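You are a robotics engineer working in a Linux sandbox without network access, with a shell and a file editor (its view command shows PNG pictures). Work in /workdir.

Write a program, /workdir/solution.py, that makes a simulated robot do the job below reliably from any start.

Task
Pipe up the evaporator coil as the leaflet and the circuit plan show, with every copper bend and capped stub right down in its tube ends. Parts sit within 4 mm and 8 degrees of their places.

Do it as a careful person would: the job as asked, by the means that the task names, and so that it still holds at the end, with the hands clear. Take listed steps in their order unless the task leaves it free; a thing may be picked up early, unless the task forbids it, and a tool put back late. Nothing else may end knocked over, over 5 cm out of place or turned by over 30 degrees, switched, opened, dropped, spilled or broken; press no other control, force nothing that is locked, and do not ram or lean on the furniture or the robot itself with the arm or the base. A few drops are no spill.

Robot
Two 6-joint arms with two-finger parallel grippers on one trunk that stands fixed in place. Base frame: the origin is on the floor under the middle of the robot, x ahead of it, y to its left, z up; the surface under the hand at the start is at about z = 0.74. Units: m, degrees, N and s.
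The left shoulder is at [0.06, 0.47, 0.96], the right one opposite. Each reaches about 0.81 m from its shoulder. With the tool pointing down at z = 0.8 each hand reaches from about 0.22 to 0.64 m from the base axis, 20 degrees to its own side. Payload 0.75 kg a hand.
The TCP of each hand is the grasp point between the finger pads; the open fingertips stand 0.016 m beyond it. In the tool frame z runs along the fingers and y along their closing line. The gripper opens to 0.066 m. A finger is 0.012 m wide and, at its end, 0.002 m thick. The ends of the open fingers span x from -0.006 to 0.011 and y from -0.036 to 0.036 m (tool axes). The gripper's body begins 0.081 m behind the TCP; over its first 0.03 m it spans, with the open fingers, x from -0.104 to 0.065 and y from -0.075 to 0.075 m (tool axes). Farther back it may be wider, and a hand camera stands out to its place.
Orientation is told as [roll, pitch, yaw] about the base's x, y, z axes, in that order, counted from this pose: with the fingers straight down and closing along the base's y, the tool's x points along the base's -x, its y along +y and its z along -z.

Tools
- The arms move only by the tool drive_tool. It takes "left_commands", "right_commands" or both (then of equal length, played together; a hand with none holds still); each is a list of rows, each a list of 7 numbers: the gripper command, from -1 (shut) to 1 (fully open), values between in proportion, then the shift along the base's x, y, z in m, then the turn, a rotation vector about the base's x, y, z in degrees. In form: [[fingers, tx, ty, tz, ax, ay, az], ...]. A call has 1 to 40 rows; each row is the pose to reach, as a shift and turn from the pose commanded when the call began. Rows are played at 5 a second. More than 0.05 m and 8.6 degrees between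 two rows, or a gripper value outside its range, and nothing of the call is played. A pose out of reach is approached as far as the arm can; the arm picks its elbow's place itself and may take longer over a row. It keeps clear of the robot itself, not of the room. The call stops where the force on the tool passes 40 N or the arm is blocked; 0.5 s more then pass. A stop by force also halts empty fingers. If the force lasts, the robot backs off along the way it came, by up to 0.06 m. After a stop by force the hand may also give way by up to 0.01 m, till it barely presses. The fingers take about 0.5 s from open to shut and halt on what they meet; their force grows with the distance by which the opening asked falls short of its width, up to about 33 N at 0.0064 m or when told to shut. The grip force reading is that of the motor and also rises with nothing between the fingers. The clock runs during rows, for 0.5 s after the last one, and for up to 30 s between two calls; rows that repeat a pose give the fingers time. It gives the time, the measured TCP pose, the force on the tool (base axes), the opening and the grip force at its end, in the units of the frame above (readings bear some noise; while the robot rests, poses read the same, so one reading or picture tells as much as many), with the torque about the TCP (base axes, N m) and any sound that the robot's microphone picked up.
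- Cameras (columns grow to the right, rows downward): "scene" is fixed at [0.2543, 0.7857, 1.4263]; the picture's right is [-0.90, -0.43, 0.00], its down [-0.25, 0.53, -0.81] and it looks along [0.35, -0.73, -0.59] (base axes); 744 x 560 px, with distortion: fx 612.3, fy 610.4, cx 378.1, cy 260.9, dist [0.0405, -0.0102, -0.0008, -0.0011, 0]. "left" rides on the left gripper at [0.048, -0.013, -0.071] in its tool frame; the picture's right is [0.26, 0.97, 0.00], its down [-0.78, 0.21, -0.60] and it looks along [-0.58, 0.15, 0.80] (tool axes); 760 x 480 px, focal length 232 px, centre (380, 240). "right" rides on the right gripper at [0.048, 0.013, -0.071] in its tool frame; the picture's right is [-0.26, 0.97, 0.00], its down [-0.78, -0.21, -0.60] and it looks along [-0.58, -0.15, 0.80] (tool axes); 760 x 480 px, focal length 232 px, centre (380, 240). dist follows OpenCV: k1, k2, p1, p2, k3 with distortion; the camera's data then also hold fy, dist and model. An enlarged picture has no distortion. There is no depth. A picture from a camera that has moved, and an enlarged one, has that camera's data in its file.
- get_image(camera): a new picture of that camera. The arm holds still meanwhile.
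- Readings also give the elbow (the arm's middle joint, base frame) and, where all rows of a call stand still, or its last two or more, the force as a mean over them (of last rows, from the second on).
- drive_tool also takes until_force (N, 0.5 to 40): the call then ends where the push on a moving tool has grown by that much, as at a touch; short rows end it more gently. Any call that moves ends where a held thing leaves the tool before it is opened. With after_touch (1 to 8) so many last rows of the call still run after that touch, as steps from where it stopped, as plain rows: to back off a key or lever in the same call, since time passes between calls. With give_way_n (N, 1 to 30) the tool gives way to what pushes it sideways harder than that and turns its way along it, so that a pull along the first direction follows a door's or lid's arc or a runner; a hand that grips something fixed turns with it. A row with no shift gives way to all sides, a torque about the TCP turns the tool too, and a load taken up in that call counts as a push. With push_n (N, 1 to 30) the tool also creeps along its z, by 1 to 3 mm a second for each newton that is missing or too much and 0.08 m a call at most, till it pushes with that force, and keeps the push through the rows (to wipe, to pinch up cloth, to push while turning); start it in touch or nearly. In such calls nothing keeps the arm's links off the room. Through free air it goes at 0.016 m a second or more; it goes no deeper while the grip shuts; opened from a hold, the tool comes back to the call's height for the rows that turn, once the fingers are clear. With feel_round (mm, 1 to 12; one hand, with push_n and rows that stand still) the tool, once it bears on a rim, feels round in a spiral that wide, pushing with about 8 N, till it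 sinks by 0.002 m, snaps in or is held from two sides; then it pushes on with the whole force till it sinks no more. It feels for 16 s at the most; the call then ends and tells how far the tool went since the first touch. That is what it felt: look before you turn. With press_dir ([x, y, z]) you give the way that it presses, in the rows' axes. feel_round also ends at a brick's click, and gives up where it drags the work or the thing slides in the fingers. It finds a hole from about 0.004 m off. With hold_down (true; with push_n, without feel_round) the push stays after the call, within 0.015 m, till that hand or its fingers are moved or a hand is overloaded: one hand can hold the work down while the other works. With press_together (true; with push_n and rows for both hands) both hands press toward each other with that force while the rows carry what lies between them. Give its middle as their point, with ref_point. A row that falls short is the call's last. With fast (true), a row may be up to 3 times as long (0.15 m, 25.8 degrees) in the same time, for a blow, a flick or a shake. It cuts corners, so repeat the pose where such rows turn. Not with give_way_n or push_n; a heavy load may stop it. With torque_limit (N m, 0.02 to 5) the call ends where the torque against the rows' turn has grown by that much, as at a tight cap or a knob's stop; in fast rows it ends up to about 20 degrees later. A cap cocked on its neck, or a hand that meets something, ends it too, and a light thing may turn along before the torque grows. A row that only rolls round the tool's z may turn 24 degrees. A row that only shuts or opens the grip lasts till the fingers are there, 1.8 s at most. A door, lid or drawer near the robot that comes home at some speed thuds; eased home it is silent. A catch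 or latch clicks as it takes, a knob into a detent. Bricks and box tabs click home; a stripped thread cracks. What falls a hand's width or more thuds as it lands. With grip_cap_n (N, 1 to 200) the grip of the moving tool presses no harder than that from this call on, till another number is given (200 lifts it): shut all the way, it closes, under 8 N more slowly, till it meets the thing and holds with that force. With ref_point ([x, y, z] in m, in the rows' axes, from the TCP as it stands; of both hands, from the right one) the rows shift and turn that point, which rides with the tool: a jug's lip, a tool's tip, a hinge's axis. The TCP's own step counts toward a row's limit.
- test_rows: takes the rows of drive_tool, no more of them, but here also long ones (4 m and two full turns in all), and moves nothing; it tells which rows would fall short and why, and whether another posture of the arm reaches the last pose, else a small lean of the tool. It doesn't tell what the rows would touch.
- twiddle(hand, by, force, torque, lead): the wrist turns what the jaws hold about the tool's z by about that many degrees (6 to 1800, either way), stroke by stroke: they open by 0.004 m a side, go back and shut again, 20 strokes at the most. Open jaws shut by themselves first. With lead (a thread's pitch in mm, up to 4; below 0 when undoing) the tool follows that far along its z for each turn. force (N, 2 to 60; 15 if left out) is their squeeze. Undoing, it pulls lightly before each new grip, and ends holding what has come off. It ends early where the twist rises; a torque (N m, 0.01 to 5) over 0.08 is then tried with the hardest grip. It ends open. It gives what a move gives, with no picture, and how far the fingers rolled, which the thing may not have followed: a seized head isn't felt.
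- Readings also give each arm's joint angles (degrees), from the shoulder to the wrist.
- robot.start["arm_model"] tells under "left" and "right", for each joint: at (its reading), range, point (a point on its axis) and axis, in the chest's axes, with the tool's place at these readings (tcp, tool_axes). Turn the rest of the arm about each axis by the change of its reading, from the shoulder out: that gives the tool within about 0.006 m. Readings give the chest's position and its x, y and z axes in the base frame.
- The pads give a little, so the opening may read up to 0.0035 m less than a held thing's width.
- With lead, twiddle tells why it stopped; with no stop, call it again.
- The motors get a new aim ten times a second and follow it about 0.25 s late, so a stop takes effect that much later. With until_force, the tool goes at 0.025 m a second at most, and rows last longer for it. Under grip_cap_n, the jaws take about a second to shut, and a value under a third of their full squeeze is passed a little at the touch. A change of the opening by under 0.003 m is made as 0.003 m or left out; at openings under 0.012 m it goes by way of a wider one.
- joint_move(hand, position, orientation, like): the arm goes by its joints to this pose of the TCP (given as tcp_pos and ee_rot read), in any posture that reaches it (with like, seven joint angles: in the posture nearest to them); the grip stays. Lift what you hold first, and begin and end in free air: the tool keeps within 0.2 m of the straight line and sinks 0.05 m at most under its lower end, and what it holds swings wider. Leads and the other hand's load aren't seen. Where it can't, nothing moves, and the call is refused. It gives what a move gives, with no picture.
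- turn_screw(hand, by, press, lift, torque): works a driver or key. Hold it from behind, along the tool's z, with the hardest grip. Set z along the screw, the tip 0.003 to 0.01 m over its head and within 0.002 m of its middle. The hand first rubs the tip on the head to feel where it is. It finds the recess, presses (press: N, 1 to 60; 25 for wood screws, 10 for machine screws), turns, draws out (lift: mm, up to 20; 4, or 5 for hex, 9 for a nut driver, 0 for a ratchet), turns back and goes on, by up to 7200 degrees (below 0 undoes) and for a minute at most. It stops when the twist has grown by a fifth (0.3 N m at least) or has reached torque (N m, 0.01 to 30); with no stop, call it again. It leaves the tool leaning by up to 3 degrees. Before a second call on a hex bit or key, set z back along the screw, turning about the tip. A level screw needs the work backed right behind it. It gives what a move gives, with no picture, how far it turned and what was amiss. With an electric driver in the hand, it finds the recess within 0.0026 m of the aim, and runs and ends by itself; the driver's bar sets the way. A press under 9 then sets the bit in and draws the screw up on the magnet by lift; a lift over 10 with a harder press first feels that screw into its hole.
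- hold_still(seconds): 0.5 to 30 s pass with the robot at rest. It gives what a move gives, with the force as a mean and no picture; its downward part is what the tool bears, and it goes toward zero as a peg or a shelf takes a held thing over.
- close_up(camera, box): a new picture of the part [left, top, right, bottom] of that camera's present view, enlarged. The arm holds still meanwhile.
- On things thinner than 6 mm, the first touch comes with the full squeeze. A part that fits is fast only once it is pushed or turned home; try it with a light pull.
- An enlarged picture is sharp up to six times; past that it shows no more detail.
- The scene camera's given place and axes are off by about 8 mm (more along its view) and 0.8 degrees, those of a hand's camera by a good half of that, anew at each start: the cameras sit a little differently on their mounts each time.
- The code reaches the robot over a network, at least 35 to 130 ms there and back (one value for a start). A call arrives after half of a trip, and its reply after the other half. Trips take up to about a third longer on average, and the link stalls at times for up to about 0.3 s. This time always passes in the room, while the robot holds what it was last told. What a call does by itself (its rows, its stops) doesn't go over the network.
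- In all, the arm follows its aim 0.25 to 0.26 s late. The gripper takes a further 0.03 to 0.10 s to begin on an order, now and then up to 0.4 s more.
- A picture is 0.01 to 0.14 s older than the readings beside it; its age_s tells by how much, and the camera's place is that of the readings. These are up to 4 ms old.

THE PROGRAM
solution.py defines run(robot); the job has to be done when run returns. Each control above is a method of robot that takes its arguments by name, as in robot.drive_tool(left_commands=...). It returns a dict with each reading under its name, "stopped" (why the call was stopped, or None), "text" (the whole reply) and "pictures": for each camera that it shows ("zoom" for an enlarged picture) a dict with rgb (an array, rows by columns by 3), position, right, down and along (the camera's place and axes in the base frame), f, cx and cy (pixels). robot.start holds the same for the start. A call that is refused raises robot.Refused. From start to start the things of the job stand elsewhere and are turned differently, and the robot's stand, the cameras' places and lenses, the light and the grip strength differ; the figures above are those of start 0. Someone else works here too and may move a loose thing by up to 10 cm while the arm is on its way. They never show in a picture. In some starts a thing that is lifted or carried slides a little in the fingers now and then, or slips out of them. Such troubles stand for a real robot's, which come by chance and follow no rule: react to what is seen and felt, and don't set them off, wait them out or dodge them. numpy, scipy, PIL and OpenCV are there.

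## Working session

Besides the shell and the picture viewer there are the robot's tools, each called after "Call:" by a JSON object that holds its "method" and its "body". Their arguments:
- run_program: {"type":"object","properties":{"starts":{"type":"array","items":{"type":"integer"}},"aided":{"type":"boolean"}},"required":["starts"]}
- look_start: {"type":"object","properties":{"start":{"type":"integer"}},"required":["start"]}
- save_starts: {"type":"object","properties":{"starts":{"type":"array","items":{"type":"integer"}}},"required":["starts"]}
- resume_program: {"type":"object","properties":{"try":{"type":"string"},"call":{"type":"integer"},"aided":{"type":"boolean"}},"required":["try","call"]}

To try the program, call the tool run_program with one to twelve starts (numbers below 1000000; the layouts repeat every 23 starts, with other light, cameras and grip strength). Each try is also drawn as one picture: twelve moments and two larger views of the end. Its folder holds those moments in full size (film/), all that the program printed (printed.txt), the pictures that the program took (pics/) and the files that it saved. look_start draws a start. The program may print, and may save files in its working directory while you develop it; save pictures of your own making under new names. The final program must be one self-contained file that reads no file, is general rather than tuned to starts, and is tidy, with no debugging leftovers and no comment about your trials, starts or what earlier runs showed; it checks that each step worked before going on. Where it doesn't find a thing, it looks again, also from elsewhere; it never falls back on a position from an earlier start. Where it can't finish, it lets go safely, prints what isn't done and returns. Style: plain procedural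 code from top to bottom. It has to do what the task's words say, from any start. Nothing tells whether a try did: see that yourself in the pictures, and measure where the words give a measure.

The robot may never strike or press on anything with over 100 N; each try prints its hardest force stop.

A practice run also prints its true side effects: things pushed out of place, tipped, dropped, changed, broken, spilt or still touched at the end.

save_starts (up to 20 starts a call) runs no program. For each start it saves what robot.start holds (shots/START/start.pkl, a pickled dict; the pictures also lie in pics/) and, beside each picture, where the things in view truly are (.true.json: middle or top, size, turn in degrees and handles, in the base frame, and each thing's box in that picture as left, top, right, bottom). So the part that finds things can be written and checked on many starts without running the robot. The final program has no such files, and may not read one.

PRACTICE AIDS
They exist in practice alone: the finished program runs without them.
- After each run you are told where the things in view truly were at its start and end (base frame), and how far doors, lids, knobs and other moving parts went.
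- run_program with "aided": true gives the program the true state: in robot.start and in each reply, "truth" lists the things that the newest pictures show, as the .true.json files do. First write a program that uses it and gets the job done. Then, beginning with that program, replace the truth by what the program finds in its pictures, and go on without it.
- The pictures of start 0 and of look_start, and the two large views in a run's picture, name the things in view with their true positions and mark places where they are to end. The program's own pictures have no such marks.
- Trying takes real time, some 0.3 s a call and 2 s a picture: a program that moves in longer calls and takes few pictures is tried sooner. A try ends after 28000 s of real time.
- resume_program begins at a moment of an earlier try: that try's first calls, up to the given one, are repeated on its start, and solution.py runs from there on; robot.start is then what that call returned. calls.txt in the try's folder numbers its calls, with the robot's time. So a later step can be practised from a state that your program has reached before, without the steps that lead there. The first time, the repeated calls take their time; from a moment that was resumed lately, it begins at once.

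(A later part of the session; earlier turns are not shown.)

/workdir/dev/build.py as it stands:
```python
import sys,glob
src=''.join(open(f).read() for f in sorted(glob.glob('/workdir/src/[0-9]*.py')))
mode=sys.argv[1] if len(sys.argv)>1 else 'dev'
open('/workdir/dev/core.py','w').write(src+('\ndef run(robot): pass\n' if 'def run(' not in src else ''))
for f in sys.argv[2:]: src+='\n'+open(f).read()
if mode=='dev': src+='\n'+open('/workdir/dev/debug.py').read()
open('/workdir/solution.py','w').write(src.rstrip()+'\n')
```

```bash
cd /workdir && cat dev/debug.py; cat dev/mocks.sh; cat dev/verify.py; ls runs
```

```text
# ---- development only
import pickle as _pickle, time as _time
np.set_printoptions(precision=2,suppress=True,linewidth=200)
_t0=_time.time();_st=dict(n=0,calls=0,truth=None,time=0)
_logf=open('log.txt','w')
def log(*a):
    print('[%d c%d t%.0f r%.0f]'%(_st['n'],_st['calls'],_st['time'],_time.time()-_t0),*a,file=_logf,flush=True)
MM=np.r_[[1e3]*3,[57.3]*3]
def state(): return dict(coil=coil,blocks=blocks,parts=parts,arms=arms,last_seen=last_seen,gains={c:(v['gain'],v['T']) for c,v in cameras.items()})
def snap(name,views,**extra):
    _pickle.dump(dict(state(),views=[{k:x for k,x in v.items() if k not in('image','like','arms')} for v in views],**extra),open('s%04d_%s.pkl'%(_st['calls'],name),'wb'))
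class _Robot:
    def __init__(s,r): s.r=r;s.start=r.start;s.Refused=r.Refused
    def __getattr__(s,name):
        def call(**kw):
            r=getattr(s.r,name)(**kw);_st['calls']+=1;_st['time']=r.get('time',_st['time']);_st['last']=r if 'left_opening' in r else _st.get('last')
            if r.get('truth'): _st['truth']=r['truth']
            if name in('get_image','close_up'): _st['pic']=r['pictures']['zoom' if name=='close_up' else kw['camera']]
            if r.get('stopped') or name not in('drive_tool','get_image','close_up'): log(name,'STOP' if r.get('stopped') else '',r['text'][:400].replace('\n',' | '))
            elif name=='drive_tool' and any(w in r['text'] for w in('sound','short','thud','click')): log('TEXT',' | '.join(l for l in r['text'].split('\n') if not l.startswith(('left_','right_','chest')))[:600])
            return r
        return call
_photo=photo
def photo(robot,camera,at=None,size=0.2):
    v=_photo(robot,camera,at,size);p=_st['pic'];v['camera']=camera;v['file']='p%04d_%s.jpg'%(_st['calls'],camera);v['pic']={k:x for k,x in p.items() if k!='rgb'}
    v['poses']={h:tool(h) for h in SIDE};cv2.imwrite(v['file'],p['rgb'][...,::-1],[cv2.IMWRITE_JPEG_QUALITY,93,cv2.IMWRITE_JPEG_SAMPLING_FACTOR,cv2.IMWRITE_JPEG_SAMPLING_FACTOR_444]);return v
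_match=match
def match(views,group,frame,sigma,rough=False,move_camera=False):
    item=views[0] if move_camera else group[0];T=item['T']
    r=_match(views,group,frame,sigma,rough,move_camera)
    d=difference(inv(frame)@item['T']@inv(T)@frame,np.eye(4))
    log('    match',views[0].get('camera') if move_camera else group[0]['kind'],len(views),'rough' if rough else '',r['count'],'%.2f'%r['share'],(d*MM).round(1),'sd',np.sqrt(np.diag(r['cover'])[:6])*MM)
    return r
_best_match=best_match
def best_match(views,group,guesses):
    before=[x['T'] for x in group+views];r=_best_match(views,group,guesses);_st['fit']=r
    snap(group[0]['kind'],views,group=group,guesses=guesses,before=before,truth=_st['truth']);return r
def _wrap(name,say):
    f=globals()[name]
    def g(*a,**kw):
        t=_time.process_time()
        try: r=f(*a,**kw)
        except Setback as e: log('SETBACK in',name,e);raise
        log(*say(r,*a,**kw),'cpu %.1f'%(_time.process_time()-t));return r
    globals()[name]=g
def _F(hand): return 'F',_st['last'][hand+'_wrist_force'],'open',arms[hand]['opening']
def _true(part):
    L=[t for t in _st['truth'] or [] if ('bend' in t['name'] or 'stub' in t['name']) and 'block' not in t['name']]
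    if not L: return ()
    t=min(L,key=lambda t:norm(np.array(t['centre'])-middle(part)));return 'TRUE d',((np.array(t['centre'])-middle(part))*1e3).round(),'tilt',t['tilt'],'foot',t['foot_top_z'][0]
def _ends(): return to_do()[0][1] if to_do() else PLAN[-1][1]
def _g(g): return () if g is None else ((g[:3,3]*1e3).round(),g[:3,2],g[:3,1])
_wrap('travel',lambda r,robot,hand,goals:('  travel',hand,(r[:3,3]*1e3).round(),'q',np.degrees(arms[hand]['q']).round(),'err',(difference(tool(hand),r)*MM).round(1)))
_wrap('move',lambda r,robot,hand,goal,*a,**k:('  move',hand,'err',(difference(tool(hand),goal)*MM).round(1),*_F(hand)))
_wrap('press',lambda r,robot,hand,goal,force:('  press',hand,round(force),'err',(difference(tool(hand),goal)*MM).round(1),*_F(hand)))
_wrap('set_fingers',lambda r,robot,hand,o:('  fingers',hand,o,*_F(hand),_st['last'][hand+'_grip_force']))
_wrap('look',lambda r,robot,hand,*a,**k:('  look',hand,r['doubt'],len(arms[hand]['sightings']),'fix',(difference(tool(hand),inv(arms[hand]['fix'])@tool(hand))*MM).round(1)))
_wrap('measure',lambda r,robot,part,home=None:(' MEAS',_st['fit']['count'],'%.2f'%_st['fit']['share'],'off %.1f z %.1f tilt %.1f'%(off_centre(part,_ends())*1e3,(part['T'][2,3]-MOUTH+DEPTH)*1e3,tilt(part)*57.3),'grip',(inv(part['grip'])[:3,3]*1e3).round(1),*_true(part)))
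_wrap('sight',lambda r,robot,hand,part:(' SIGHT',_st['fit']['count'],'%.2f'%_st['fit']['share'],(part['T'][:3,3]*1e3).round(1),'tilt %.1f'%(tilt(part)*57.3),*_true(part)))
_wrap('plan_pick',lambda r,part,ends:('PICK',part['kind'],(part['T'][:3,3]*1e3).round(),ends,'%.1f'%r[0],r[1],*_g(r[2])))
_wrap('plan_handover',lambda r,giver,*a:('HANDOVER',giver,'%.1f'%r[0],*_g(r[1]),'->',*_g(r[2]),'at',*_g(r[3])[:1]))
_wrap('watch',lambda r,robot,hand,part,T:(' watch',hand,(apply(inv(T),camera_pose(hand)[:3,3])*1e3).round()))
_wrap('find_parts',lambda r,robot:('FOUND',len(parts),'missing',missing(),[(p['kind'],(p['T'][:3,3]*1e3).round().tolist(),round(tilt(p)*57.3)) for p in parts if not p.get('ends')]))
_wrap('spot_fallen',lambda r,views,kind:(snap('fallen',views,kind=kind,truth=_st['truth']) or 'fallen',kind,missing()))
_wrap('find_block',lambda r,views,side:(snap('findblock',views,side=side,truth=_st['truth']) or 'block',side,missing()))
_wrap('draw_near',lambda r,robot,hand,block:('DRAW' if drawn_sides else 'nodraw',drawn_sides,(block['T'][:3,3]*1e3).round(),np.array([norm((t['T'][:3,3]-apply(base(hand),shoulder(hand)))[:2])*1e3 for t in with_bends(block)]).round()))
_wrap('tamp',lambda r,robot,part,ends:('TAMP',))
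_wrap('set_down',lambda r,robot,hand:('SETDOWN',))
_wrap('stand_up',lambda r,*a:('STANDUP',))
_wrap('check_over',lambda r,robot:('CHECK',[(round((p['T'][2,3]-MOUTH+DEPTH)*1e3,1).item(),round(tilt(p)*57.3)) for p in parts],to_do()))
_install=install
def install(robot):
    r=to_do()[0];_install(robot);return r
def _done(r,robot):
    kind,ends=r;_st['n']+=1;p=[p for p in parts if p.get('ends')==ends][0];return 'DONE',_st['n'],kind,'z %.1f tilt %.1f'%((DEPTH-depth_in(p,ends))*1e3,tilt(p)*57.3),*_true(p)
_wrap('install',_done)
_follow=follow;_play=play;_moves=[]
def play(robot,hand,commands,**kw):
    a=arms[hand];d=dict(hand=hand,q0=a['q'],c0=backward(hand,a['command']),c=backward(hand,commands),way=a['way'],held=a['holds'] is not None,kind=_st.pop('mode','play'))
    _play(robot,hand,commands,**kw);_moves.append(dict(d,q1=a['q'],F=_st['last'][hand+'_wrist_force'],call=_st['calls']))
def follow(robot,hand,path,touching=False,**kw):
    _st['mode']='touch' if touching else 'free';_follow(robot,hand,path,touching,**kw);_moves[-1]['goal']=path[-1]
_run=run
def run(robot):
    try: _run(_Robot(robot));log('end')
    except Exception:
        import traceback;log(traceback.format_exc());print('CRASH',traceback.format_exc()[-400:])
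    _pickle.dump(_moves,open('moves.pkl','wb'))
#!/bin/bash
# mocks.sh seed layouts...
export OMP_NUM_THREADS=1; s=$1; shift
printf "%s\n" "$@" | xargs -P2 -I{} sh -c "python3 /workdir/dev/mock.py {} $s > /tmp/o{} 2>&1"
for k in "$@"; do grep -v released /tmp/o$k | cut -c1-200 | awk '/COLLISION/{if(n++>3)next}1' | tail -${N:-14} | tr '\n' '|'; echo " handovers $(grep -c 'fingers.* 0.0 F' /tmp/mock$k/log.txt)-14"; done
"""stdin: lines 'start: k x y z yaw; ...' (k = s,l,b,r; mm) -> worst offsets from the plan after fitting the coil's pose"""
import sys;sys.path.insert(0,'/workdir/dev')
from core import *
Z=dict(s=881.2,l=886.6,b=884,r=884)
for line in sys.stdin:
    name,rest=line.split(':');R=[r.split() for r in rest.split(';')];K=[r[0] for r in R];X=np.array([[float(x) for x in (r[1:]+[0])[:4]] for r in R])
    P=np.array([np.mean([GRID[e] for e in ends],0)[:2]*1e3 for _,ends in PLAN]);PK=[k[0] for k,_ in PLAN];best=None
    for a in np.radians(np.arange(-20,20,.05)):
        Q=(P-P.mean(0))@about(2,a)[:2,:2].T+X[:,:2].mean(0);D=norm(X[:,None,:2]-Q)+1e3*(np.array(K)[:,None]!=np.array(PK));e=(D.min(1)**2).sum()
        if best is None or e<best[0]: best=e,a,D.argmin(1),D.min(1)
    _,a,j,d=best;dz=X[:,2]-[Z[k] for k in K]
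    yaw=[abs((x[3]-np.degrees(a+np.arctan2(*(GRID[PLAN[n][1][0]]-GRID[PLAN[n][1][1]])[1::-1]))+90)%180-90) for x,n,k in zip(X,j,K) if k in 'sl']
    print(name,'places filled',len(set(j)),'| worst sideways %.1f mm (step %d), high %.1f mm, yaw %.1f deg'%(d.max(),j[d.argmax()]+1,dz.max(),max(yaw)))
001_start0
013_start31
013_start55
013_start79
013_start95
014_start23
015_start12
015_start13
015_start14
015_start15
015_start16
015_start17
015_start18
015_start19
016_start10
016_start11
016_start20
016_start21
016_start22
016_start37
016_start6
016_start7
```

```bash
cd /workdir && python3 dev/build.py dev && N=4 timeout 560 dev/mocks.sh 11 1 4; df -h /workdir | tail -1
```

```text
MOCK 1 11 seated 14 sim 1089 pics 291 real 107| handovers 16-14
MOCK 4 11 seated 13 sim 1046 pics 276 real 107| handovers 14-14
/dev/vda        252G  7.3G   74G   9% /
```

```bash
cd /workdir && cat /tmp/o4; grep -E "DONE|CHECK|SETBACK" /tmp/mock4/log.txt | cut -c1-250; grep -n "seated" dev/mock.py
```

```text
released short [[0.3, 0.1, -12.1], [0.2, 0.1, -11.9]]
released short [[0.8, -0.0, -12.1], [0.8, -0.0, -11.9]]
released short [[0.1, 0.3, -11.8], [0.0, 0.3, -12.2]]
released short [[0.3, 0.5, -11.7], [0.3, 0.2, -11.9]]
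released short [[0.4, 0.4, -11.9], [0.4, 0.1, -12.1]]
released short [[0.2, 0.8, -11.9], [0.2, 0.4, -12.1]]
released short [[-0.2, 0.2, -11.8], [-0.2, 0.5, -12.2]]
released short [[0.2, -1.0, -12.0], [0.2, -0.9, -12.0]]
released long [[0.3, 0.2, -11.8], [0.4, 0.1, -11.8]]
released long [[0.8, -0.7, -11.6], [0.7, -0.8, -12.3]]
released blue [[0.4, 0.4, -12.0]]
released blue [[0.7, -2.7, -11.9]]
released red [[0.2, -0.0, -12.0]]
released red [[-0.0, 0.2, -12.0]]
MOCK 4 11 seated 13 sim 1046 pics 276 real 107
[1 c95 t190 r17] DONE 1 short z 0.5 tilt 0.1 cpu 6.1
[2 c139 t259 r23] DONE 2 short z 0.6 tilt 0.6 cpu 5.8
[3 c182 t318 r29] DONE 3 short z 0.5 tilt 0.5 cpu 5.6
[4 c224 t376 r34] DONE 4 short z 0.2 tilt 0.3 cpu 5.3
[5 c267 t435 r40] DONE 5 short z 0.4 tilt 0.5 cpu 5.1
[6 c310 t493 r44] DONE 6 short z 0.5 tilt 0.3 cpu 4.5
[7 c355 t562 r51] DONE 7 short z 0.1 tilt 0.4 cpu 6.3
[8 c402 t639 r57] DONE 8 short z 0.5 tilt 0.3 cpu 6.0
[9 c445 t701 r65] DONE 9 long z 0.7 tilt 0.3 cpu 7.1
[10 c486 t753 r70] DONE 10 long z 0.8 tilt 0.3 cpu 5.1
[11 c531 t822 r78] DONE 11 blue z 0.2 tilt 0.2 cpu 8.1
[12 c580 t889 r88] DONE 12 blue z 0.9 tilt 2.0 cpu 9.0
[13 c624 t952 r95] DONE 13 red z 0.3 tilt 0.2 cpu 7.0
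[14 c667 t1011 r105] DONE 14 red z 0.2 tilt 0.5 cpu 9.1
[14 c680 t1046 r107] CHECK [(0.7, 1), (0.4, 0), (0.6, 0), (0.4, 0), (0.9, 1), (1.0, 3), (0.3, 0), (0.2, 0), (0.4, 1), (0.5, 1), (0.6, 1), (0.1, 0), (0.9, 0), (0.5, 0)] [] cpu 2.5
102:print('MOCK',st,seed,'seated',ok,'sim',round(R.t),'pics',R.pics,'real',round(time.time()-t))
```

Call:
{"method": "run_program", "body": {"starts": [100,101,115,116,117,118,119,120], "aided": false}}

```text
start 100: the program ran to its end; ended at 1346 s after 765 calls; force stops 0; side effects: none; picture: runs/017_start100/film.png
truly, at the start (base frame, m): short return bend middle [0.562, 0.239, 0.776], turned -97.0 degrees; short return bend middle [0.611, 0.233, 0.776], turned -97.0 degrees; short return bend middle [0.661, 0.227, 0.776], turned -97.0 degrees; short return bend middle [0.71, 0.22, 0.776], turned -97.0 degrees; short return bend middle [0.76, 0.214, 0.776], turned -97.0 degrees; red inlet stub middle [0.502, 0.336, 0.771], turned 108.0 degrees; red inlet stub middle [0.481, 0.068, 0.771], turned 9.0 degrees; short return bend middle [0.497, -0.377, 0.776], turned -96.0 degrees; short return bend middle [0.547, -0.382, 0.776], turned -96.0 degrees; short return bend middle [0.597, -0.387, 0.776], turned -96.0 degrees; long crossover bend middle [0.646, -0.392, 0.782], turned -96.0 degrees; long crossover bend middle [0.696, -0.398, 0.782], turned -96.0 degrees; blue outlet stub middle [0.245, -0.329, 0.771], turned -7.0 degrees; blue outlet stub middle [0.33, -0.321, 0.771], turned -126.0 degrees
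truly, at the end (base frame, m): short return bend middle [0.634, 0.009, 0.882], turned -95.0 degrees; short return bend middle [0.535, 0.017, 0.881], turned -95.0 degrees; short return bend middle [0.601, -0.113, 0.881], turned 176.0 degrees; short return bend middle [0.604, -0.064, 0.881], turned 176.0 degrees; short return bend middle [0.616, 0.086, 0.881], turned 175.0 degrees; red inlet stub middle [0.542, 0.092, 0.884], turned -172.0 degrees; red inlet stub middle [0.526, -0.107, 0.884], turned 50.0 degrees; short return bend middle [0.619, -0.19, 0.881], turned -94.0 degrees; short return bend middle [0.547, -0.159, 0.881], turned 175.0 degrees; short return bend middle [0.539, -0.26, 0.882], turned 176.0 degrees; long crossover bend middle [0.556, -0.034, 0.887], turned -140.0 degrees; long crossover bend middle [0.59, -0.239, 0.887], turned -50.0 degrees; blue outlet stub middle [0.519, -0.207, 0.884], turned 93.0 degrees; blue outlet stub middle [0.587, 0.038, 0.884], turned 15.0 degrees; drilled bend block middle [0.572, -0.385, 0.75], turned -96.0 degrees

start 101: the program ran to its end; ended at 1459 s after 861 calls; force stops 0; side effects: none; picture: runs/017_start101/film.png
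truly, at the start (base frame, m): short return bend middle [0.569, 0.221, 0.776], turned -85.0 degrees; short return bend middle [0.619, 0.225, 0.776], turned -85.0 degrees; short return bend middle [0.669, 0.23, 0.776], turned -85.0 degrees; short return bend middle [0.718, 0.235, 0.776], turned -85.0 degrees; short return bend middle [0.768, 0.24, 0.776], turned -85.0 degrees; red inlet stub middle [0.432, 0.353, 0.771], turned -126.0 degrees; red inlet stub middle [0.445, 0.27, 0.771], turned -154.0 degrees; short return bend middle [0.487, -0.432, 0.776], turned -94.0 degrees; short return bend middle [0.537, -0.435, 0.776], turned -94.0 degrees; short return bend middle [0.587, -0.438, 0.776], turned -94.0 degrees; long crossover bend middle [0.636, -0.441, 0.782], turned -94.0 degrees; long crossover bend middle [0.686, -0.445, 0.782], turned -94.0 degrees; blue outlet stub middle [0.286, -0.383, 0.771], turned -25.0 degrees; blue outlet stub middle [0.233, -0.411, 0.771], turned -76.0 degrees; blue buffer capacitor middle [0.597, 0.928, 0.768], turned -99.0 degrees; green liquid receiver middle [0.616, 0.991, 0.791], turned -99.0 degrees
truly, at the end (base frame, m): short return bend middle [0.628, 0.003, 0.881], turned -98.0 degrees; short return bend middle [0.529, 0.018, 0.882], turned -99.0 degrees; short return bend middle [0.585, -0.117, 0.882], turned 172.0 degrees; short return bend middle [0.593, -0.067, 0.881], turned 172.0 degrees; short return bend middle [0.615, 0.081, 0.882], turned -9.0 degrees; red inlet stub middle [0.541, 0.092, 0.885], turned 114.0 degrees; red inlet stub middle [0.51, -0.105, 0.884], turned 105.0 degrees; short return bend middle [0.598, -0.195, 0.881], turned 81.0 degrees; short return bend middle [0.528, -0.159, 0.881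], turned -9.0 degrees; short return bend middle [0.513, -0.258, 0.881], turned -9.0 degrees; long crossover bend middle [0.547, -0.035, 0.887], turned -143.0 degrees; long crossover bend middle [0.566, -0.241, 0.887], turned -54.0 degrees; blue outlet stub middle [0.582, 0.035, 0.884], turned 95.0 degrees; blue outlet stub middle [0.495, -0.203, 0.884], turned 67.0 degrees; drilled bend block middle [0.562, -0.437, 0.75], turned -94.0 degrees
Setback: the part has slid too far in the fingers.

start 115: the program ran to its end; ended at 1238 s after 720 calls; force stops 0; side effects: none; picture: runs/017_start115/film.png
truly, at the start (base frame, m): short return bend middle [0.483, 0.272, 0.776], turned -84.0 degrees; short return bend middle [0.533, 0.277, 0.776], turned -84.0 degrees; short return bend middle [0.583, 0.282, 0.776], turned -84.0 degrees; short return bend middle [0.633, 0.288, 0.776], turned -84.0 degrees; short return bend middle [0.682, 0.293, 0.776], turned -84.0 degrees; red inlet stub middle [0.364, 0.354, 0.771], turned 62.0 degrees; red inlet stub middle [0.324, 0.131, 0.771], turned -39.0 degrees; short return bend middle [0.462, -0.356, 0.776], turned -90.0 degrees; short return bend middle [0.512, -0.356, 0.776], turned -90.0 degrees; short return bend middle [0.562, -0.356, 0.776], turned -90.0 degrees; long crossover bend middle [0.612, -0.356, 0.782], turned -90.0 degrees; long crossover bend middle [0.662, -0.356, 0.782], turned -90.0 degrees; blue outlet stub middle [0.333, -0.183, 0.771], turned 46.0 degrees; blue outlet stub middle [0.481, -0.45, 0.771], turned -138.0 degrees; drilled bend block middle [0.537, -0.356, 0.75], turned -90.0 degrees; drilled bend block middle [0.558, 0.28, 0.75], turned -84.0 degrees
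truly, at the end (base frame, m): short return bend middle [0.607, 0.072, 0.881], turned -91.0 degrees; short return bend middle [0.505, 0.073, 0.882], turned -91.0 degrees; short return bend middle [0.579, -0.053, 0.881], turned -1.0 degrees; short return bend middle [0.58, -0.003, 0.881], turned -1.0 degrees; short return bend middle [0.582, 0.147, 0.881], turned -1.0 degrees; red inlet stub middle [0.508, 0.148, 0.884], turned -97.0 degrees; red inlet stub middle [0.505, -0.051, 0.884], turned -99.0 degrees; short return bend middle [0.602, -0.128, 0.882], turned 89.0 degrees; short return bend middle [0.529, -0.103, 0.881], turned 178.0 degrees; short return bend middle [0.527, -0.202, 0.881], turned 0.0 degrees; long crossover bend middle [0.531, 0.023, 0.887], turned -136.0 degrees; long crossover bend middle [0.577, -0.178, 0.887], turned -46.0 degrees; blue outlet stub middle [0.557, 0.097, 0.884], turned 45.0 degrees; blue outlet stub middle [0.503, -0.152, 0.884], turned 82.0 degrees; drilled bend block middle [0.536, -0.356, 0.75], turned -90.0 degrees; drilled bend block middle [0.558, 0.28, 0.75], turned -84.0 degrees

start 116: the program ran to its end; ended at 1300 s after 749 calls; force stops 0; side effects: none; picture: runs/017_start116/film.png
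truly, at the start (base frame, m): short return bend middle [0.551, 0.235, 0.776], turned -86.0 degrees; short return bend middle [0.601, 0.239, 0.776], turned -86.0 degrees; short return bend middle [0.651, 0.243, 0.776], turned -86.0 degrees; short return bend middle [0.7, 0.246, 0.776], turned -86.0 degrees; short return bend middle [0.75, 0.25, 0.776], turned -86.0 degrees; red inlet stub middle [0.381, 0.327, 0.771], turned -135.0 degrees; red inlet stub middle [0.324, 0.073, 0.771], turned 68.0 degrees; short return bend middle [0.492, -0.42, 0.776], turned -107.0 degrees; short return bend middle [0.54, -0.434, 0.776], turned -107.0 degrees; short return bend middle [0.588, -0.448, 0.776], turned -107.0 degrees; long crossover bend middle [0.636, -0.463, 0.782], turned -107.0 degrees; long crossover bend middle [0.683, -0.477, 0.782], turned -107.0 degrees; blue outlet stub middle [0.361, -0.195, 0.771], turned -95.0 degrees; blue outlet stub middle [0.418, -0.395, 0.771], turned -148.0 degrees; drilled bend block middle [0.626, 0.241, 0.75], turned -86.0 degrees
truly, at the end (base frame, m): short return bend middle [0.646, 0.024, 0.881], turned -91.0 degrees; short return bend middle [0.546, 0.025, 0.881], turned -91.0 degrees; short return bend middle [0.619, -0.1, 0.881], turned 180.0 degrees; short return bend middle [0.62, -0.051, 0.881], turned -180.0 degrees; short return bend middle [0.621, 0.1, 0.881], turned 179.0 degrees; red inlet stub middle [0.547, 0.1, 0.884], turned 105.0 degrees; red inlet stub middle [0.544, -0.099, 0.884], turned 68.0 degrees; short return bend middle [0.643, -0.176, 0.881], turned 89.0 degrees; short return bend middle [0.568, -0.15, 0.881], turned 0.0 degrees; short return bend middle [0.568, -0.251, 0.881], turned 179.0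 degrees; long crossover bend middle [0.569, -0.025, 0.887], turned -135.0 degrees; long crossover bend middle [0.618, -0.225, 0.887], turned -46.0 degrees; blue outlet stub middle [0.595, 0.05, 0.884], turned -50.0 degrees; blue outlet stub middle [0.543, -0.2, 0.884], turned 32.0 degrees; drilled bend block middle [0.564, -0.441, 0.75], turned -107.0 degrees

start 117: the program ran to its end; ended at 1297 s after 749 calls; force stops 0; side effects: none; picture: runs/017_start117/film.png
truly, at the start (base frame, m): short return bend middle [0.552, 0.376, 0.776], turned -99.0 degrees; short return bend middle [0.602, 0.368, 0.776], turned -99.0 degrees; short return bend middle [0.651, 0.36, 0.776], turned -99.0 degrees; short return bend middle [0.7, 0.352, 0.776], turned -99.0 degrees; short return bend middle [0.75, 0.343, 0.776], turned -99.0 degrees; red inlet stub middle [0.38, 0.456, 0.771], turned -91.0 degrees; red inlet stub middle [0.386, 0.388, 0.771], turned -155.0 degrees; short return bend middle [0.532, -0.298, 0.776], turned -88.0 degrees; short return bend middle [0.582, -0.296, 0.776], turned -88.0 degrees; short return bend middle [0.632, -0.294, 0.776], turned -88.0 degrees; long crossover bend middle [0.682, -0.292, 0.782], turned -88.0 degrees; long crossover bend middle [0.732, -0.29, 0.782], turned -88.0 degrees; blue outlet stub middle [0.347, -0.153, 0.771], turned -138.0 degrees; blue outlet stub middle [0.336, -0.322, 0.771], turned 156.0 degrees; drilled bend block middle [0.626, 0.364, 0.75], turned -99.0 degrees
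truly, at the end (base frame, m): short return bend middle [0.626, 0.158, 0.881], turned -92.0 degrees; short return bend middle [0.524, 0.162, 0.882], turned -92.0 degrees; short return bend middle [0.596, 0.036, 0.882], turned 178.0 degrees; short return bend middle [0.598, 0.086, 0.882], turned 178.0 degrees; short return bend middle [0.603, 0.235, 0.882], turned 178.0 degrees; red inlet stub middle [0.529, 0.238, 0.884], turned 104.0 degrees; red inlet stub middle [0.522, 0.037, 0.884], turned -32.0 degrees; short return bend middle [0.618, -0.041, 0.881], turned -92.0 degrees; short return bend middle [0.544, -0.015, 0.882], turned -2.0 degrees; short return bend middle [0.541, -0.113, 0.881], turned -2.0 degrees; long crossover bend middle [0.548, 0.112, 0.887], turned -137.0 degrees; long crossover bend middle [0.591, -0.091, 0.887], turned -47.0 degrees; blue outlet stub middle [0.577, 0.185, 0.884], turned -78.0 degrees; blue outlet stub middle [0.517, -0.063, 0.884], turned -11.0 degrees

start 118: the program ran to its end; ended at 1195 s after 708 calls; force stops 0; side effects: none; picture: runs/017_start118/film.png
truly, at the start (base frame, m): short return bend middle [0.547, 0.309, 0.776], turned -109.0 degrees; short return bend middle [0.594, 0.293, 0.776], turned -109.0 degrees; short return bend middle [0.642, 0.277, 0.776], turned -109.0 degrees; short return bend middle [0.689, 0.261, 0.776], turned -109.0 degrees; short return bend middle [0.737, 0.245, 0.776], turned -109.0 degrees; red inlet stub middle [0.266, 0.203, 0.771], turned 59.0 degrees; red inlet stub middle [0.413, 0.215, 0.771], turned -68.0 degrees; short return bend middle [0.496, -0.398, 0.776], turned -88.0 degrees; short return bend middle [0.546, -0.396, 0.776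], turned -88.0 degrees; short return bend middle [0.596, -0.394, 0.776], turned -88.0 degrees; long crossover bend middle [0.646, -0.392, 0.782], turned -88.0 degrees; long crossover bend middle [0.696, -0.39, 0.782], turned -88.0 degrees; blue outlet stub middle [0.393, -0.312, 0.771], turned -84.0 degrees; blue outlet stub middle [0.267, -0.331, 0.771], turned 88.0 degrees; blue buffer capacitor middle [0.527, 0.954, 0.768], turned -95.0 degrees; spun copper drier middle [0.457, 1.04, 0.754], turned -95.0 degrees
truly, at the end (base frame, m): short return bend middle [0.614, 0.032, 0.882], turned -95.0 degrees; short return bend middle [0.514, 0.041, 0.881], turned -95.0 degrees; short return bend middle [0.578, -0.09, 0.881], turned 175.0 degrees; short return bend middle [0.582, -0.04, 0.881], turned 175.0 degrees; short return bend middle [0.596, 0.11, 0.882], turned 175.0 degrees; red inlet stub middle [0.503, -0.083, 0.884], turned 178.0 degrees; red inlet stub middle [0.521, 0.115, 0.884], turned -148.0 degrees; short return bend middle [0.595, -0.167, 0.881], turned 85.0 degrees; short return bend middle [0.523, -0.136, 0.881], turned 175.0 degrees; short return bend middle [0.514, -0.235, 0.881], turned 175.0 degrees; long crossover bend middle [0.535, -0.011, 0.887], turned -140.0 degrees; long crossover bend middle [0.566, -0.215, 0.887], turned -50.0 degrees; blue outlet stub middle [0.566, 0.062, 0.884], turned -124.0 degrees; blue outlet stub middle [0.494, -0.183, 0.884], turned -152.0 degrees; drilled bend block middle [0.57, -0.395, 0.75], turned -87.0 degrees

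start 119: the program ran to its end; ended at 1290 s after 761 calls; force stops 0; side effects: none; picture: runs/017_start119/film.png
truly, at the start (base frame, m): short return bend middle [0.549, 0.365, 0.776], turned -94.0 degrees; short return bend middle [0.599, 0.362, 0.776], turned -94.0 degrees; short return bend middle [0.649, 0.358, 0.776], turned -94.0 degrees; short return bend middle [0.698, 0.354, 0.776], turned -94.0 degrees; short return bend middle [0.748, 0.351, 0.776], turned -94.0 degrees; red inlet stub middle [0.334, 0.396, 0.771], turned -64.0 degrees; red inlet stub middle [0.403, 0.23, 0.771], turned -179.0 degrees; short return bend middle [0.458, -0.269, 0.776], turned -92.0 degrees; short return bend middle [0.508, -0.271, 0.776], turned -92.0 degrees; short return bend middle [0.558, -0.273, 0.776], turned -92.0 degrees; long crossover bend middle [0.608, -0.274, 0.782], turned -92.0 degrees; long crossover bend middle [0.658, -0.276, 0.782], turned -92.0 degrees; blue outlet stub middle [0.412, -0.17, 0.771], turned -5.0 degrees; blue outlet stub middle [0.318, -0.325, 0.771], turned -93.0 degrees; drilled bend block middle [0.533, -0.272, 0.75], turned -92.0 degrees; drilled bend block middle [0.624, 0.36, 0.75], turned -94.0 degrees
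truly, at the end (base frame, m): short return bend middle [0.616, 0.148, 0.881], turned -94.0 degrees; short return bend middle [0.515, 0.155, 0.882], turned -94.0 degrees; short return bend middle [0.583, 0.026, 0.882], turned 176.0 degrees; short return bend middle [0.586, 0.075, 0.881], turned 177.0 degrees; short return bend middle [0.596, 0.225, 0.881], turned 177.0 degrees; red inlet stub middle [0.521, 0.229, 0.884], turned 136.0 degrees; red inlet stub middle [0.508, 0.03, 0.884], turned 81.0 degrees; short return bend middle [0.603, -0.051, 0.881], turned -93.0 degrees; short return bend middle [0.529, -0.021, 0.881], turned 176.0 degrees; short return bend middle [0.522, -0.121, 0.881], turned 176.0 degrees; long crossover bend middle [0.537, 0.103, 0.887], turned -139.0 degrees; long crossover bend middle [0.574, -0.1, 0.887], turned -49.0 degrees; blue outlet stub middle [0.567, 0.177, 0.884], turned -7.0 degrees; blue outlet stub middle [0.501, -0.069, 0.884], turned 69.0 degrees; drilled bend block middle [0.533, -0.272, 0.75], turned -92.0 degrees

start 120: the program ran to its end; ended at 1386 s after 776 calls; force stops 0; side effects: none; picture: runs/017_start120/film.png
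truly, at the start (base frame, m): short return bend middle [0.469, 0.444, 0.776], turned -63.0 degrees; short return bend middle [0.513, 0.468, 0.776], turned -63.0 degrees; short return bend middle [0.558, 0.491, 0.776], turned -63.0 degrees; short return bend middle [0.602, 0.514, 0.776], turned -63.0 degrees; short return bend middle [0.646, 0.537, 0.776], turned -63.0 degrees; red inlet stub middle [0.335, 0.313, 0.771], turned -74.0 degrees; red inlet stub middle [0.301, 0.381, 0.771], turned 142.0 degrees; short return bend middle [0.497, -0.198, 0.776], turned -80.0 degrees; short return bend middle [0.547, -0.19, 0.776], turned -80.0 degrees; short return bend middle [0.596, -0.181, 0.776], turned -80.0 degrees; long crossover bend middle [0.645, -0.173, 0.782], turned -80.0 degrees; long crossover bend middle [0.694, -0.164, 0.782], turned -80.0 degrees; blue outlet stub middle [0.417, -0.201, 0.771], turned -90.0 degrees; blue outlet stub middle [0.543, -0.327, 0.771], turned -74.0 degrees
truly, at the end (base frame, m): short return bend middle [0.58, 0.23, 0.881], turned 97.0 degrees; short return bend middle [0.48, 0.217, 0.882], turned -83.0 degrees; short return bend middle [0.571, 0.104, 0.881], turned 8.0 degrees; short return bend middle [0.564, 0.153, 0.881], turned 7.0 degrees; short return bend middle [0.545, 0.302, 0.881], turned 7.0 degrees; red inlet stub middle [0.497, 0.093, 0.884], turned 105.0 degrees; red inlet stub middle [0.47, 0.291, 0.884], turned -178.0 degrees; short return bend middle [0.605, 0.032, 0.882], turned -82.0 degrees; short return bend middle [0.528, 0.047, 0.881], turned -173.0 degrees; short return bend middle [0.541, -0.052, 0.881], turned -173.0 degrees; long crossover bend middle [0.511, 0.171, 0.887], turned 52.0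 degrees; long crossover bend middle [0.586, -0.022, 0.887], turned -38.0 degrees; blue outlet stub middle [0.527, 0.249, 0.884], turned -130.0 degrees; blue outlet stub middle [0.509, -0.005, 0.884], turned -94.0 degrees; drilled bend block middle [0.536, 0.479, 0.75], turned -63.0 degrees
```

```bash
cd /workdir && python3 dev/verify.py <<'E'
100:s 634 9 882 -95;s 535 17 881 -95;s 601 -113 881 176;s 604 -64 881 176;s 616 86 881 175;r 542 92 884;r 526 -107 884;s 619 -190 881 -94;s 547 -159 881 175;s 539 -260 882 176;l 556 -34 887 -140;l 590 -239 887 -50;b 519 -207 884;b 587 38 884
101:s 628 3 881 -98;s 529 18 882 -99;s 585 -117 882 172;s 593 -67 881 172;s 615 81 882 -9;r 541 92 885;r 510 -105 884;s 598 -195 881 81;s 528 -159 881 -9;s 513 -258 881 -9;l 547 -35 887 -143;l 566 -241 887 -54;b 582 35 884;b 495 -203 884
115:s 607 72 881 -91;s 505 73 882 -91;s 579 -53 881 -1;s 580 -3 881 -1;s 582 147 881 -1;r 508 148 884;r 505 -51 884;s 602 -128 882 89;s 529 -103 881 178;s 527 -202 881 0;l 531 23 887 -136;l 577 -178 887 -46;b 557 97 884;b 503 -152 884
116:s 646 24 881 -91;s 546 25 881 -91;s 619 -100 881 180;s 620 -51 881 -180;s 621 100 881 179;r 547 100 884;r 544 -99 884;s 643 -176 881 89;s 568 -150 881 0;s 568 -251 881 179;l 569 -25 887 -135;l 618 -225 887 -46;b 595 50 884;b 543 -200 884
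117:s 626 158 881 -92;s 524 162 882 -92;s 596 36 882 178;s 598 86 882 178;s 603 235 882 178;r 529 238 884;r 522 37 884;s 618 -41 881 -92;s 544 -15 882 -2;s 541 -113 881 -2;l 548 112 887 -137;l 591 -91 887 -47;b 577 185 884;b 517 -63 884
118:s 614 32 882 -95;s 514 41 881 -95;s 578 -90 881 175;s 582 -40 881 175;s 596 110 882 175;r 503 -83 884;r 521 115 884;s 595 -167 881 85;s 523 -136 881 175;s 514 -235 881 175;l 535 -11 887 -140;l 566 -215 887 -50;b 566 62 884;b 494 -183 884
119:s 616 148 881 -94;s 515 155 882 -94;s 583 26 882 176;s 586 75 881 177;s 596 225 881 177;r 521 229 884;r 508 30 884;s 603 -51 881 -93;s 529 -21 881 176;s 522 -121 881 176;l 537 103 887 -139;l 574 -100 887 -49;b 567 177 884;b 501 -69 884
120:s 580 230 881 97;s 480 217 882 -83;s 571 104 881 8;s 564 153 881 7;s 545 302 881 7;r 497 93 884;r 470 291 884;s 605 32 882 -82;s 528 47 881 -173;s 541 -52 881 -173;l 511 171 887 52;l 586 -22 887 -38;b 527 249 884;b 509 -5 884
E
for d in runs/017_*; do echo $d; grep -E "SETBACK|STOP|TAMP|CHECK|TEXT|STANDUP|SETDOWN" $d/log.txt | cut -c1-200; done
```

```text
100 places filled 14 | worst sideways 1.2 mm (step 10), high 0.8 mm, yaw 0.6 deg
101 places filled 14 | worst sideways 1.4 mm (step 12), high 1.0 mm, yaw 0.7 deg
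115 places filled 14 | worst sideways 1.3 mm (step 3), high 0.8 mm, yaw 1.1 deg
116 places filled 14 | worst sideways 1.1 mm (step 8), high 0.4 mm, yaw 0.6 deg
117 places filled 14 | worst sideways 1.6 mm (step 3), high 0.8 mm, yaw 0.1 deg
118 places filled 14 | worst sideways 1.0 mm (step 6), high 0.8 mm, yaw 0.2 deg
119 places filled 14 | worst sideways 0.9 mm (step 4), high 0.8 mm, yaw 0.8 deg
120 places filled 14 | worst sideways 1.4 mm (step 10), high 0.8 mm, yaw 0.6 deg
runs/017_start100
[14 c765 t1346 r2326] CHECK [(0.7, 1), (0.4, 2), (0.6, 2), (0.5, 0), (0.2, 1), (0.3, 2), (0.1, 1), (1.0, 0), (0.8, 3), (0.6, 3), (0.4, 1), (0.5, 2), (0.3, 0), (0.4, 2)] [] cpu 2.0
runs/017_start101
[5 c363 t659 r1133] SETBACK in install the part has slid too far in the fingers
[11 c722 t1224 r2173] TAMP cpu 1.3
[12 c799 t1347 r2376] TAMP cpu 1.2
[14 c861 t1459 r2549] CHECK [(0.6, 1), (0.1, 1), (0.6, 2), (0.2, 2), (0.1, 1), (1.5, 0), (0.6, 2), (0.3, 1), (0.1, 1), (0.3, 1), (0.3, 1), (0.2, 2), (0.8, 4), (0.5, 2)] [] cpu 2.4
runs/017_start115
[14 c720 t1238 r2146] CHECK [(0.5, 1), (0.3, 1), (0.3, 1), (0.6, 3), (0.2, 0), (0.6, 1), (0.5, 2), (0.6, 1), (0.4, 0), (0.5, 1), (0.3, 2), (0.9, 4), (0.4, 1), (0.4, 1)] [] cpu 2.1
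runs/017_start116
[14 c749 t1300 r2322] CHECK [(0.7, 1), (0.2, 1), (0.0, 0), (0.3, 0), (-0.0, 0), (0.4, 2), (0.3, 1), (0.3, 0), (0.3, 1), (0.3, 2), (0.5, 1), (0.2, 1), (0.6, 1), (0.3, 2)] [] cpu 2.0
runs/017_start117
[11 c633 t1057 r1773] TAMP cpu 1.3
[14 c749 t1297 r2158] CHECK [(0.5, 3), (0.5, 3), (0.5, 3), (0.7, 2), (0.4, 0), (0.5, 1), (0.5, 1), (0.5, 1), (0.5, 3), (0.4, 1), (0.9, 0), (0.5, 3), (0.5, 1), (0.7, 1)] [] cpu 2.0
runs/017_start118
[14 c708 t1195 r2009] CHECK [(0.3, 2), (0.1, 0), (0.1, 1), (0.3, 0), (0.3, 0), (0.3, 1), (0.3, 1), (0.4, 1), (0.3, 1), (0.3, 1), (0.2, 0), (0.0, 1), (0.3, 2), (0.8, 1)] [] cpu 2.3
runs/017_start119
[11 c649 t1097 r1891] TAMP cpu 1.3
[14 c761 t1290 r2215] CHECK [(0.2, 2), (0.2, 0), (0.4, 1), (1.1, 1), (-0.1, 0), (0.4, 1), (0.4, 0), (0.1, 0), (0.9, 0), (0.4, 0), (0.2, 1), (0.1, 0), (0.4, 0), (0.2, 1)] [] cpu 1.9
runs/017_start120
[10 c550 t999 r1680] STANDUP cpu 1.8
[13 c757 t1334 r2276] TAMP cpu 1.2
[14 c776 t1386 r2344] CHECK [(0.3, 0), (0.2, 2), (0.2, 2), (0.3, 1), (0.0, 0), (0.5, 1), (0.3, 2), (0.5, 1), (0.5, 2), (0.4, 1), (0.4, 1), (0.3, 1), (0.4, 1), (0.1, 2)] [] cpu 2.0
```

View /workdir/runs/017_start101/film.png

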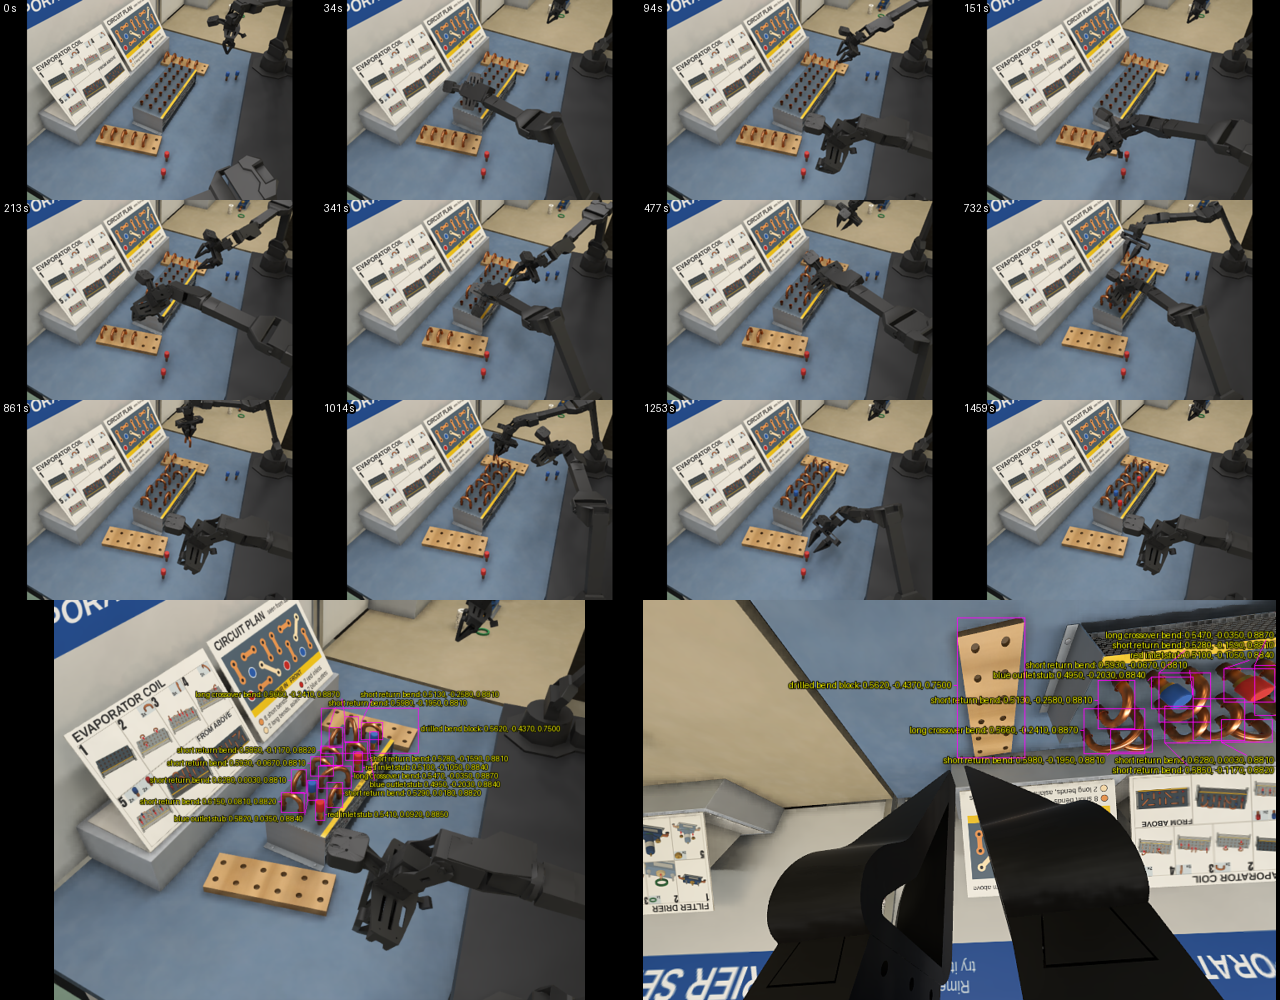

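```bash
cd /workdir && cat dev/mock.py
```

```text
"""usage: mock.py layout [seed]  - runs solution.py against a kinematic stand-in"""
import sys,os,pickle,json,runpy,time,importlib.util
import numpy as np,cv2
from scipy.spatial.transform import Rotation
spec=importlib.util.spec_from_file_location('W','/workdir/dev/core.py');W=importlib.util.module_from_spec(spec);spec.loader.exec_module(W)
st=int(sys.argv[1]);seed=int(sys.argv[2]) if len(sys.argv)>2 else 0;rng=np.random.default_rng(seed*100+st)
S=pickle.load(open(f'/workdir/shots/{st}/start.pkl','rb'))
COILS={0:(.565,-.028,-.4),1:(.595,-.075,-.5),2:(.572,.06,-2.5),3:(.522,-.042,-5),4:(.552,.054,-2.5),5:(.554,.106,7.5),6:(.612,-.058,1),7:(.595,-.061,2.5),8:(.581,-.101,-4.5),9:(.554,-.088,-8),10:(.551,-.135,-7),11:(.547,-.054,-10.5)}
c=COILS[st];W.coil['T']=W.level([c[0],c[1],W.MOUTH],np.radians(c[2]))
tr={}
for cam in('scene','left','right'):
    for t in json.load(open(f'/workdir/shots/{st}/pics/000_{cam}.true.json'))['things']: tr[tuple(t['centre'])]=t
for side in(1,-1):
    b=sorted([t for t in tr.values() if ('return bend' in t['name'] or 'crossover' in t['name']) and t['centre'][1]*side>0],key=lambda t:-t['centre'][0])[0]
    B=dict(kind='block',T=W.level([*b['centre'][:2],.74],np.radians(b['yaw']))@W.shift([0,-.125,0]));W.blocks.append(B)
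    for k,kind in enumerate(['short']*5 if side>0 else ['short']*3+['long']*2): W.parts.append(dict(kind=kind,T=B['T']@W.BLOCK_SLOTS[k+1]))
    kind='red' if side>0 else 'blue';L=[t['centre'][:2] for t in tr.values() if kind in t['name'] and 'stub' in t['name']]
    for p in (L+[[.3,.3*side],[.25,.4*side]])[:2]: W.parts.append(dict(kind=kind,T=W.shift([*p,.74])))
if seed:
    M=W.motion(np.r_[rng.uniform(-.025,.025,2),0,0,0,rng.uniform(-.06,.06)],np.array([.55,0,0]))
    for t in W.things(): t['T']=M@t['T']
class Refused(Exception): pass
COL=dict(copper=(170,85,40),red=(200,35,30),blue=(40,80,190),wood=(215,165,100),yellow=(235,190,45),brass=(150,120,50))
class Robot:
    Refused=Refused
    def __init__(s):
        s.start=S;W.set_up(s);s.t=0;s.minclear=1;s.pics=0
        for h,a in W.arms.items(): a['errors']=rng.normal(size=24)*W.ERROR_SIGMA*.6*(np.arange(24)>=6)
        s.scene=W.motion(rng.normal(size=6)*W.spread(.005,.4),W.cameras['scene']['T'][:3,3])@W.cameras['scene']['T']
    def reply(s,**k):
        r=dict(time=s.t,stopped=None,text='',pictures={},**k)
        for h,a in W.arms.items():
            T=W.motion(rng.normal(size=6)*W.spread(.00015,.05),W.forward(h,a['q'])[0][:3,3])@W.forward(h,a['q'])[0]
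            r.update({h+'_tcp_pos':T[:3,3].round(4),h+'_ee_rot':Rotation.from_matrix(T[:3,:3]@W.TOOL_DOWN).as_euler('xyz',degrees=True),h+'_opening':a['opening'],h+'_wrist_force':[0,0,0],h+'_grip_force':30.})
        return r
    def drive_tool(s,left_commands=None,right_commands=None,**kw):
        lost=None
        for h,rows in(('left',left_commands),('right',right_commands)):
            if rows is None: continue
            rows=np.array(rows);a=W.arms[h];C=a['command'];d=np.diff(np.r_[np.zeros((1,7)),rows],axis=0);o=W.arms[W.OTHER[h]]
            if len(rows)>40 or W.norm(d[:,1:4]).max()>.05 or W.norm(d[:,4:]).max()>8.6 or np.abs(rows[:,0]).max()>1: raise Refused(str(d))
            for row in rows:
                a['command']=W.motion(np.r_[row[1:4],np.radians(row[4:])],C[:3,3])@C;qc=W.backward(h,a['command'])
                a['q']=np.clip(a['q'],qc+W.lag(h,qc,1),qc+W.lag(h,qc,-1));s.t+=.2
                want=.033*(row[0]+1);T=W.tool(h)
                if a['holds'] is not None and want>W.width(a['holds']['kind']):
                    p=a['holds'];a['holds']=None
                    if o['holds'] is p: p['grip']=W.inv(W.tool(W.OTHER[h]))@p['T']
                    else:
                        F=W.apply(W.inv(W.coil['T'])@p['T'],W.feet(p['kind']));G=W.GRID.reshape(-1,3);near=G[W.norm(F[:,None]-G).argmin(1)]
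                        print('released',p['kind'],((F-near)*1e3).round(1).tolist())
                        if W.norm((F-near)[:,:2]).max()<.002: p['T']=W.seat([divmod(k,8) for k in W.norm(F[:,None]-G).argmin(1)])
                if a['holds'] is None and want<.005:
                    for p in W.parts:
                        X=W.apply(W.inv(T)@p['T'],W.beads(p['kind']))
                        if W.norm((X-[.003,0,.006])*[1,1,.7]).min()<.0095: a['holds']=p;p['grip']=W.inv(T)@p['T'];p['grips']=dict(p.get('grips',{}),**{h:p['grip']})
                a['opening']=want if a['holds'] is None else W.width(a['holds']['kind'])-.002
                p=a['holds']
                if p is not None and o['holds'] is not p:
                    old=p['T'];p['T']=T@p['grip']
                    if max(old[2,3],p['T'][2,3])<W.MOUTH-.002 and W.inside_box(old[:3,3],W.coil['T'],W.COIL_BOX)<.02 and old[2,3]>.85:
                        p['T']=old.copy();p['T'][2,3]=max((T@p['grip'])[2,3],W.MOUTH-W.DEPTH);a['q']=W.joints(h,p['T']@W.inv(p['grip']));T=W.tool(h)
                    for B in W.blocks:
                        if W.inside_box(old[:3,3],B['T'],W.BLOCK_BOX)<0 and W.inside_box(p['T'][:3,3],B['T'],W.BLOCK_BOX)<0:
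                            for t in [t for t in W.parts if t is not p and W.inside_box(t['T'][:3,3],B['T'],W.BLOCK_BOX)<0]+[B]: t['T']=W.shift((p['T']-old)[:3,3]*[1,1,0])@t['T']
                    if DROP and p['T'][2,3]>.9 and rng.random()<DROP:
                        a['holds']=None;a['opening']=0;lost='the held thing left the tool';x=rng.uniform([.27,-.3],[.42,.3])
                        p['T']=W.level([*x,.74+W.TUBE],rng.uniform(0,7))@W.pose(W.about(0,np.pi/2-(0 if p['kind'] in W.SPAN else .115)),np.zeros(3));print('DROP',p['kind'],x)
                a['asked']=a['opening']
                cl=W.clearance(h,T,W.obstacles(min(W.parts,key=lambda p:W.norm(W.apply(p['T'],W.beads(p['kind']))-T[:3,3]).min()),(W.OTHER[h],W.tool(W.OTHER[h]))),a['opening'])
                if cl<-.001: print('COLLISION',h,round(cl,4),T[:3,3].round(3),'t',round(s.t))
                if lost: break
        s.t+=.6;return dict(s.reply(),stopped=lost)
    def hold_still(s,seconds): s.t+=seconds;return s.reply()
    def render(s,cam,f,cx,cy):
        T=s.scene if cam=='scene' else W.tool(cam)@W.mount(cam);H,Wd=S['pictures'][cam]['rgb'].shape[:2];k=2;s.pics+=1
        v=dict(T=T,f=f*k,centre=np.array([cx,cy])*k-.5,arms=np.zeros((H*k,Wd*k),np.uint8))
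        im=np.empty((H*k,Wd*k,3),np.uint8);im[:]=(125,142,160)
        def draw(ts):
            B=[(t,b) for t in ts for b in W.SHAPES[t['kind']]];lab=W.paint(v,B)
            im[lab>0]=np.array([(0,0,0)]+[COL[b['colour']] for _,b in B],np.uint8)[lab[lab>0]]
        low=[t for t in W.blocks+W.parts if t['T'][2,3]<.83];draw(low)
        g=np.linspace(0,1,9);X=np.stack(np.meshgrid(g,g,[0,1]),-1).reshape(-1,3)*np.subtract(W.COIL_BOX[1],W.COIL_BOX[0])+W.COIL_BOX[0]
        u,z=W.project(v,W.apply(W.coil['T'],X))
        if (z>.02).any(): cv2.fillConvexPoly(im,cv2.convexHull(u[z>.02].astype(np.int32)),(85,97,105))
        draw([t for t in low if not W.behind_coil(T[:3,3],t['T'][None,:3,3]+[0,0,.02])[0] and t['kind']!='block'])
        draw([W.coil]+[t for t in W.parts if t['T'][2,3]>=.83])
        for h in W.SIDE:
            C,r=W.arm_balls(h,W.tool(h),W.arms[h]['opening']);u,z=W.project(v,C)
            for a,b,d in zip(u,r,z):
                if d>.035 and np.abs(a).max()<1e4 and(h!=cam or b<.0105): cv2.circle(im,(int(a[0]),int(a[1])),int(b*f*k/d),(38,36,35),-1)
        im=cv2.resize(im,(Wd,H),interpolation=cv2.INTER_AREA)/W.cameras[cam]['gain']
        return dict(rgb=(im+rng.normal(0,1.5,im.shape)).clip(0,255).astype(np.uint8),f=f,cx=cx,cy=cy)
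    def get_image(s,camera):
        p=S['pictures'][camera];return dict(pictures={camera:s.render(camera,p['f'],p['cx'],p['cy'])})
    def close_up(s,camera,box):
        p=S['pictures'][camera];k=p['rgb'].shape[1]/(box[2]-box[0]);return dict(pictures=dict(zoom=s.render(camera,p['f']*k,(p['cx']-box[0])*k,(p['cy']-box[1])*k)))
DROP=float(os.environ.get('DROP',0))
d=f'/tmp/mock{st}';os.system(f'rm -rf {d};mkdir -p {d}');os.chdir(d);R=Robot();t=time.time()
runpy.run_path('/workdir/solution.py')['run'](R)
ok=sum(any(p['kind']==k and W.norm(p['T'][:3,3]-W.seat(e)[:3,3])<.002 for p in W.parts) for k,e in W.PLAN)
print('MOCK',st,seed,'seated',ok,'sim',round(R.t),'pics',R.pics,'real',round(time.time()-t))
```

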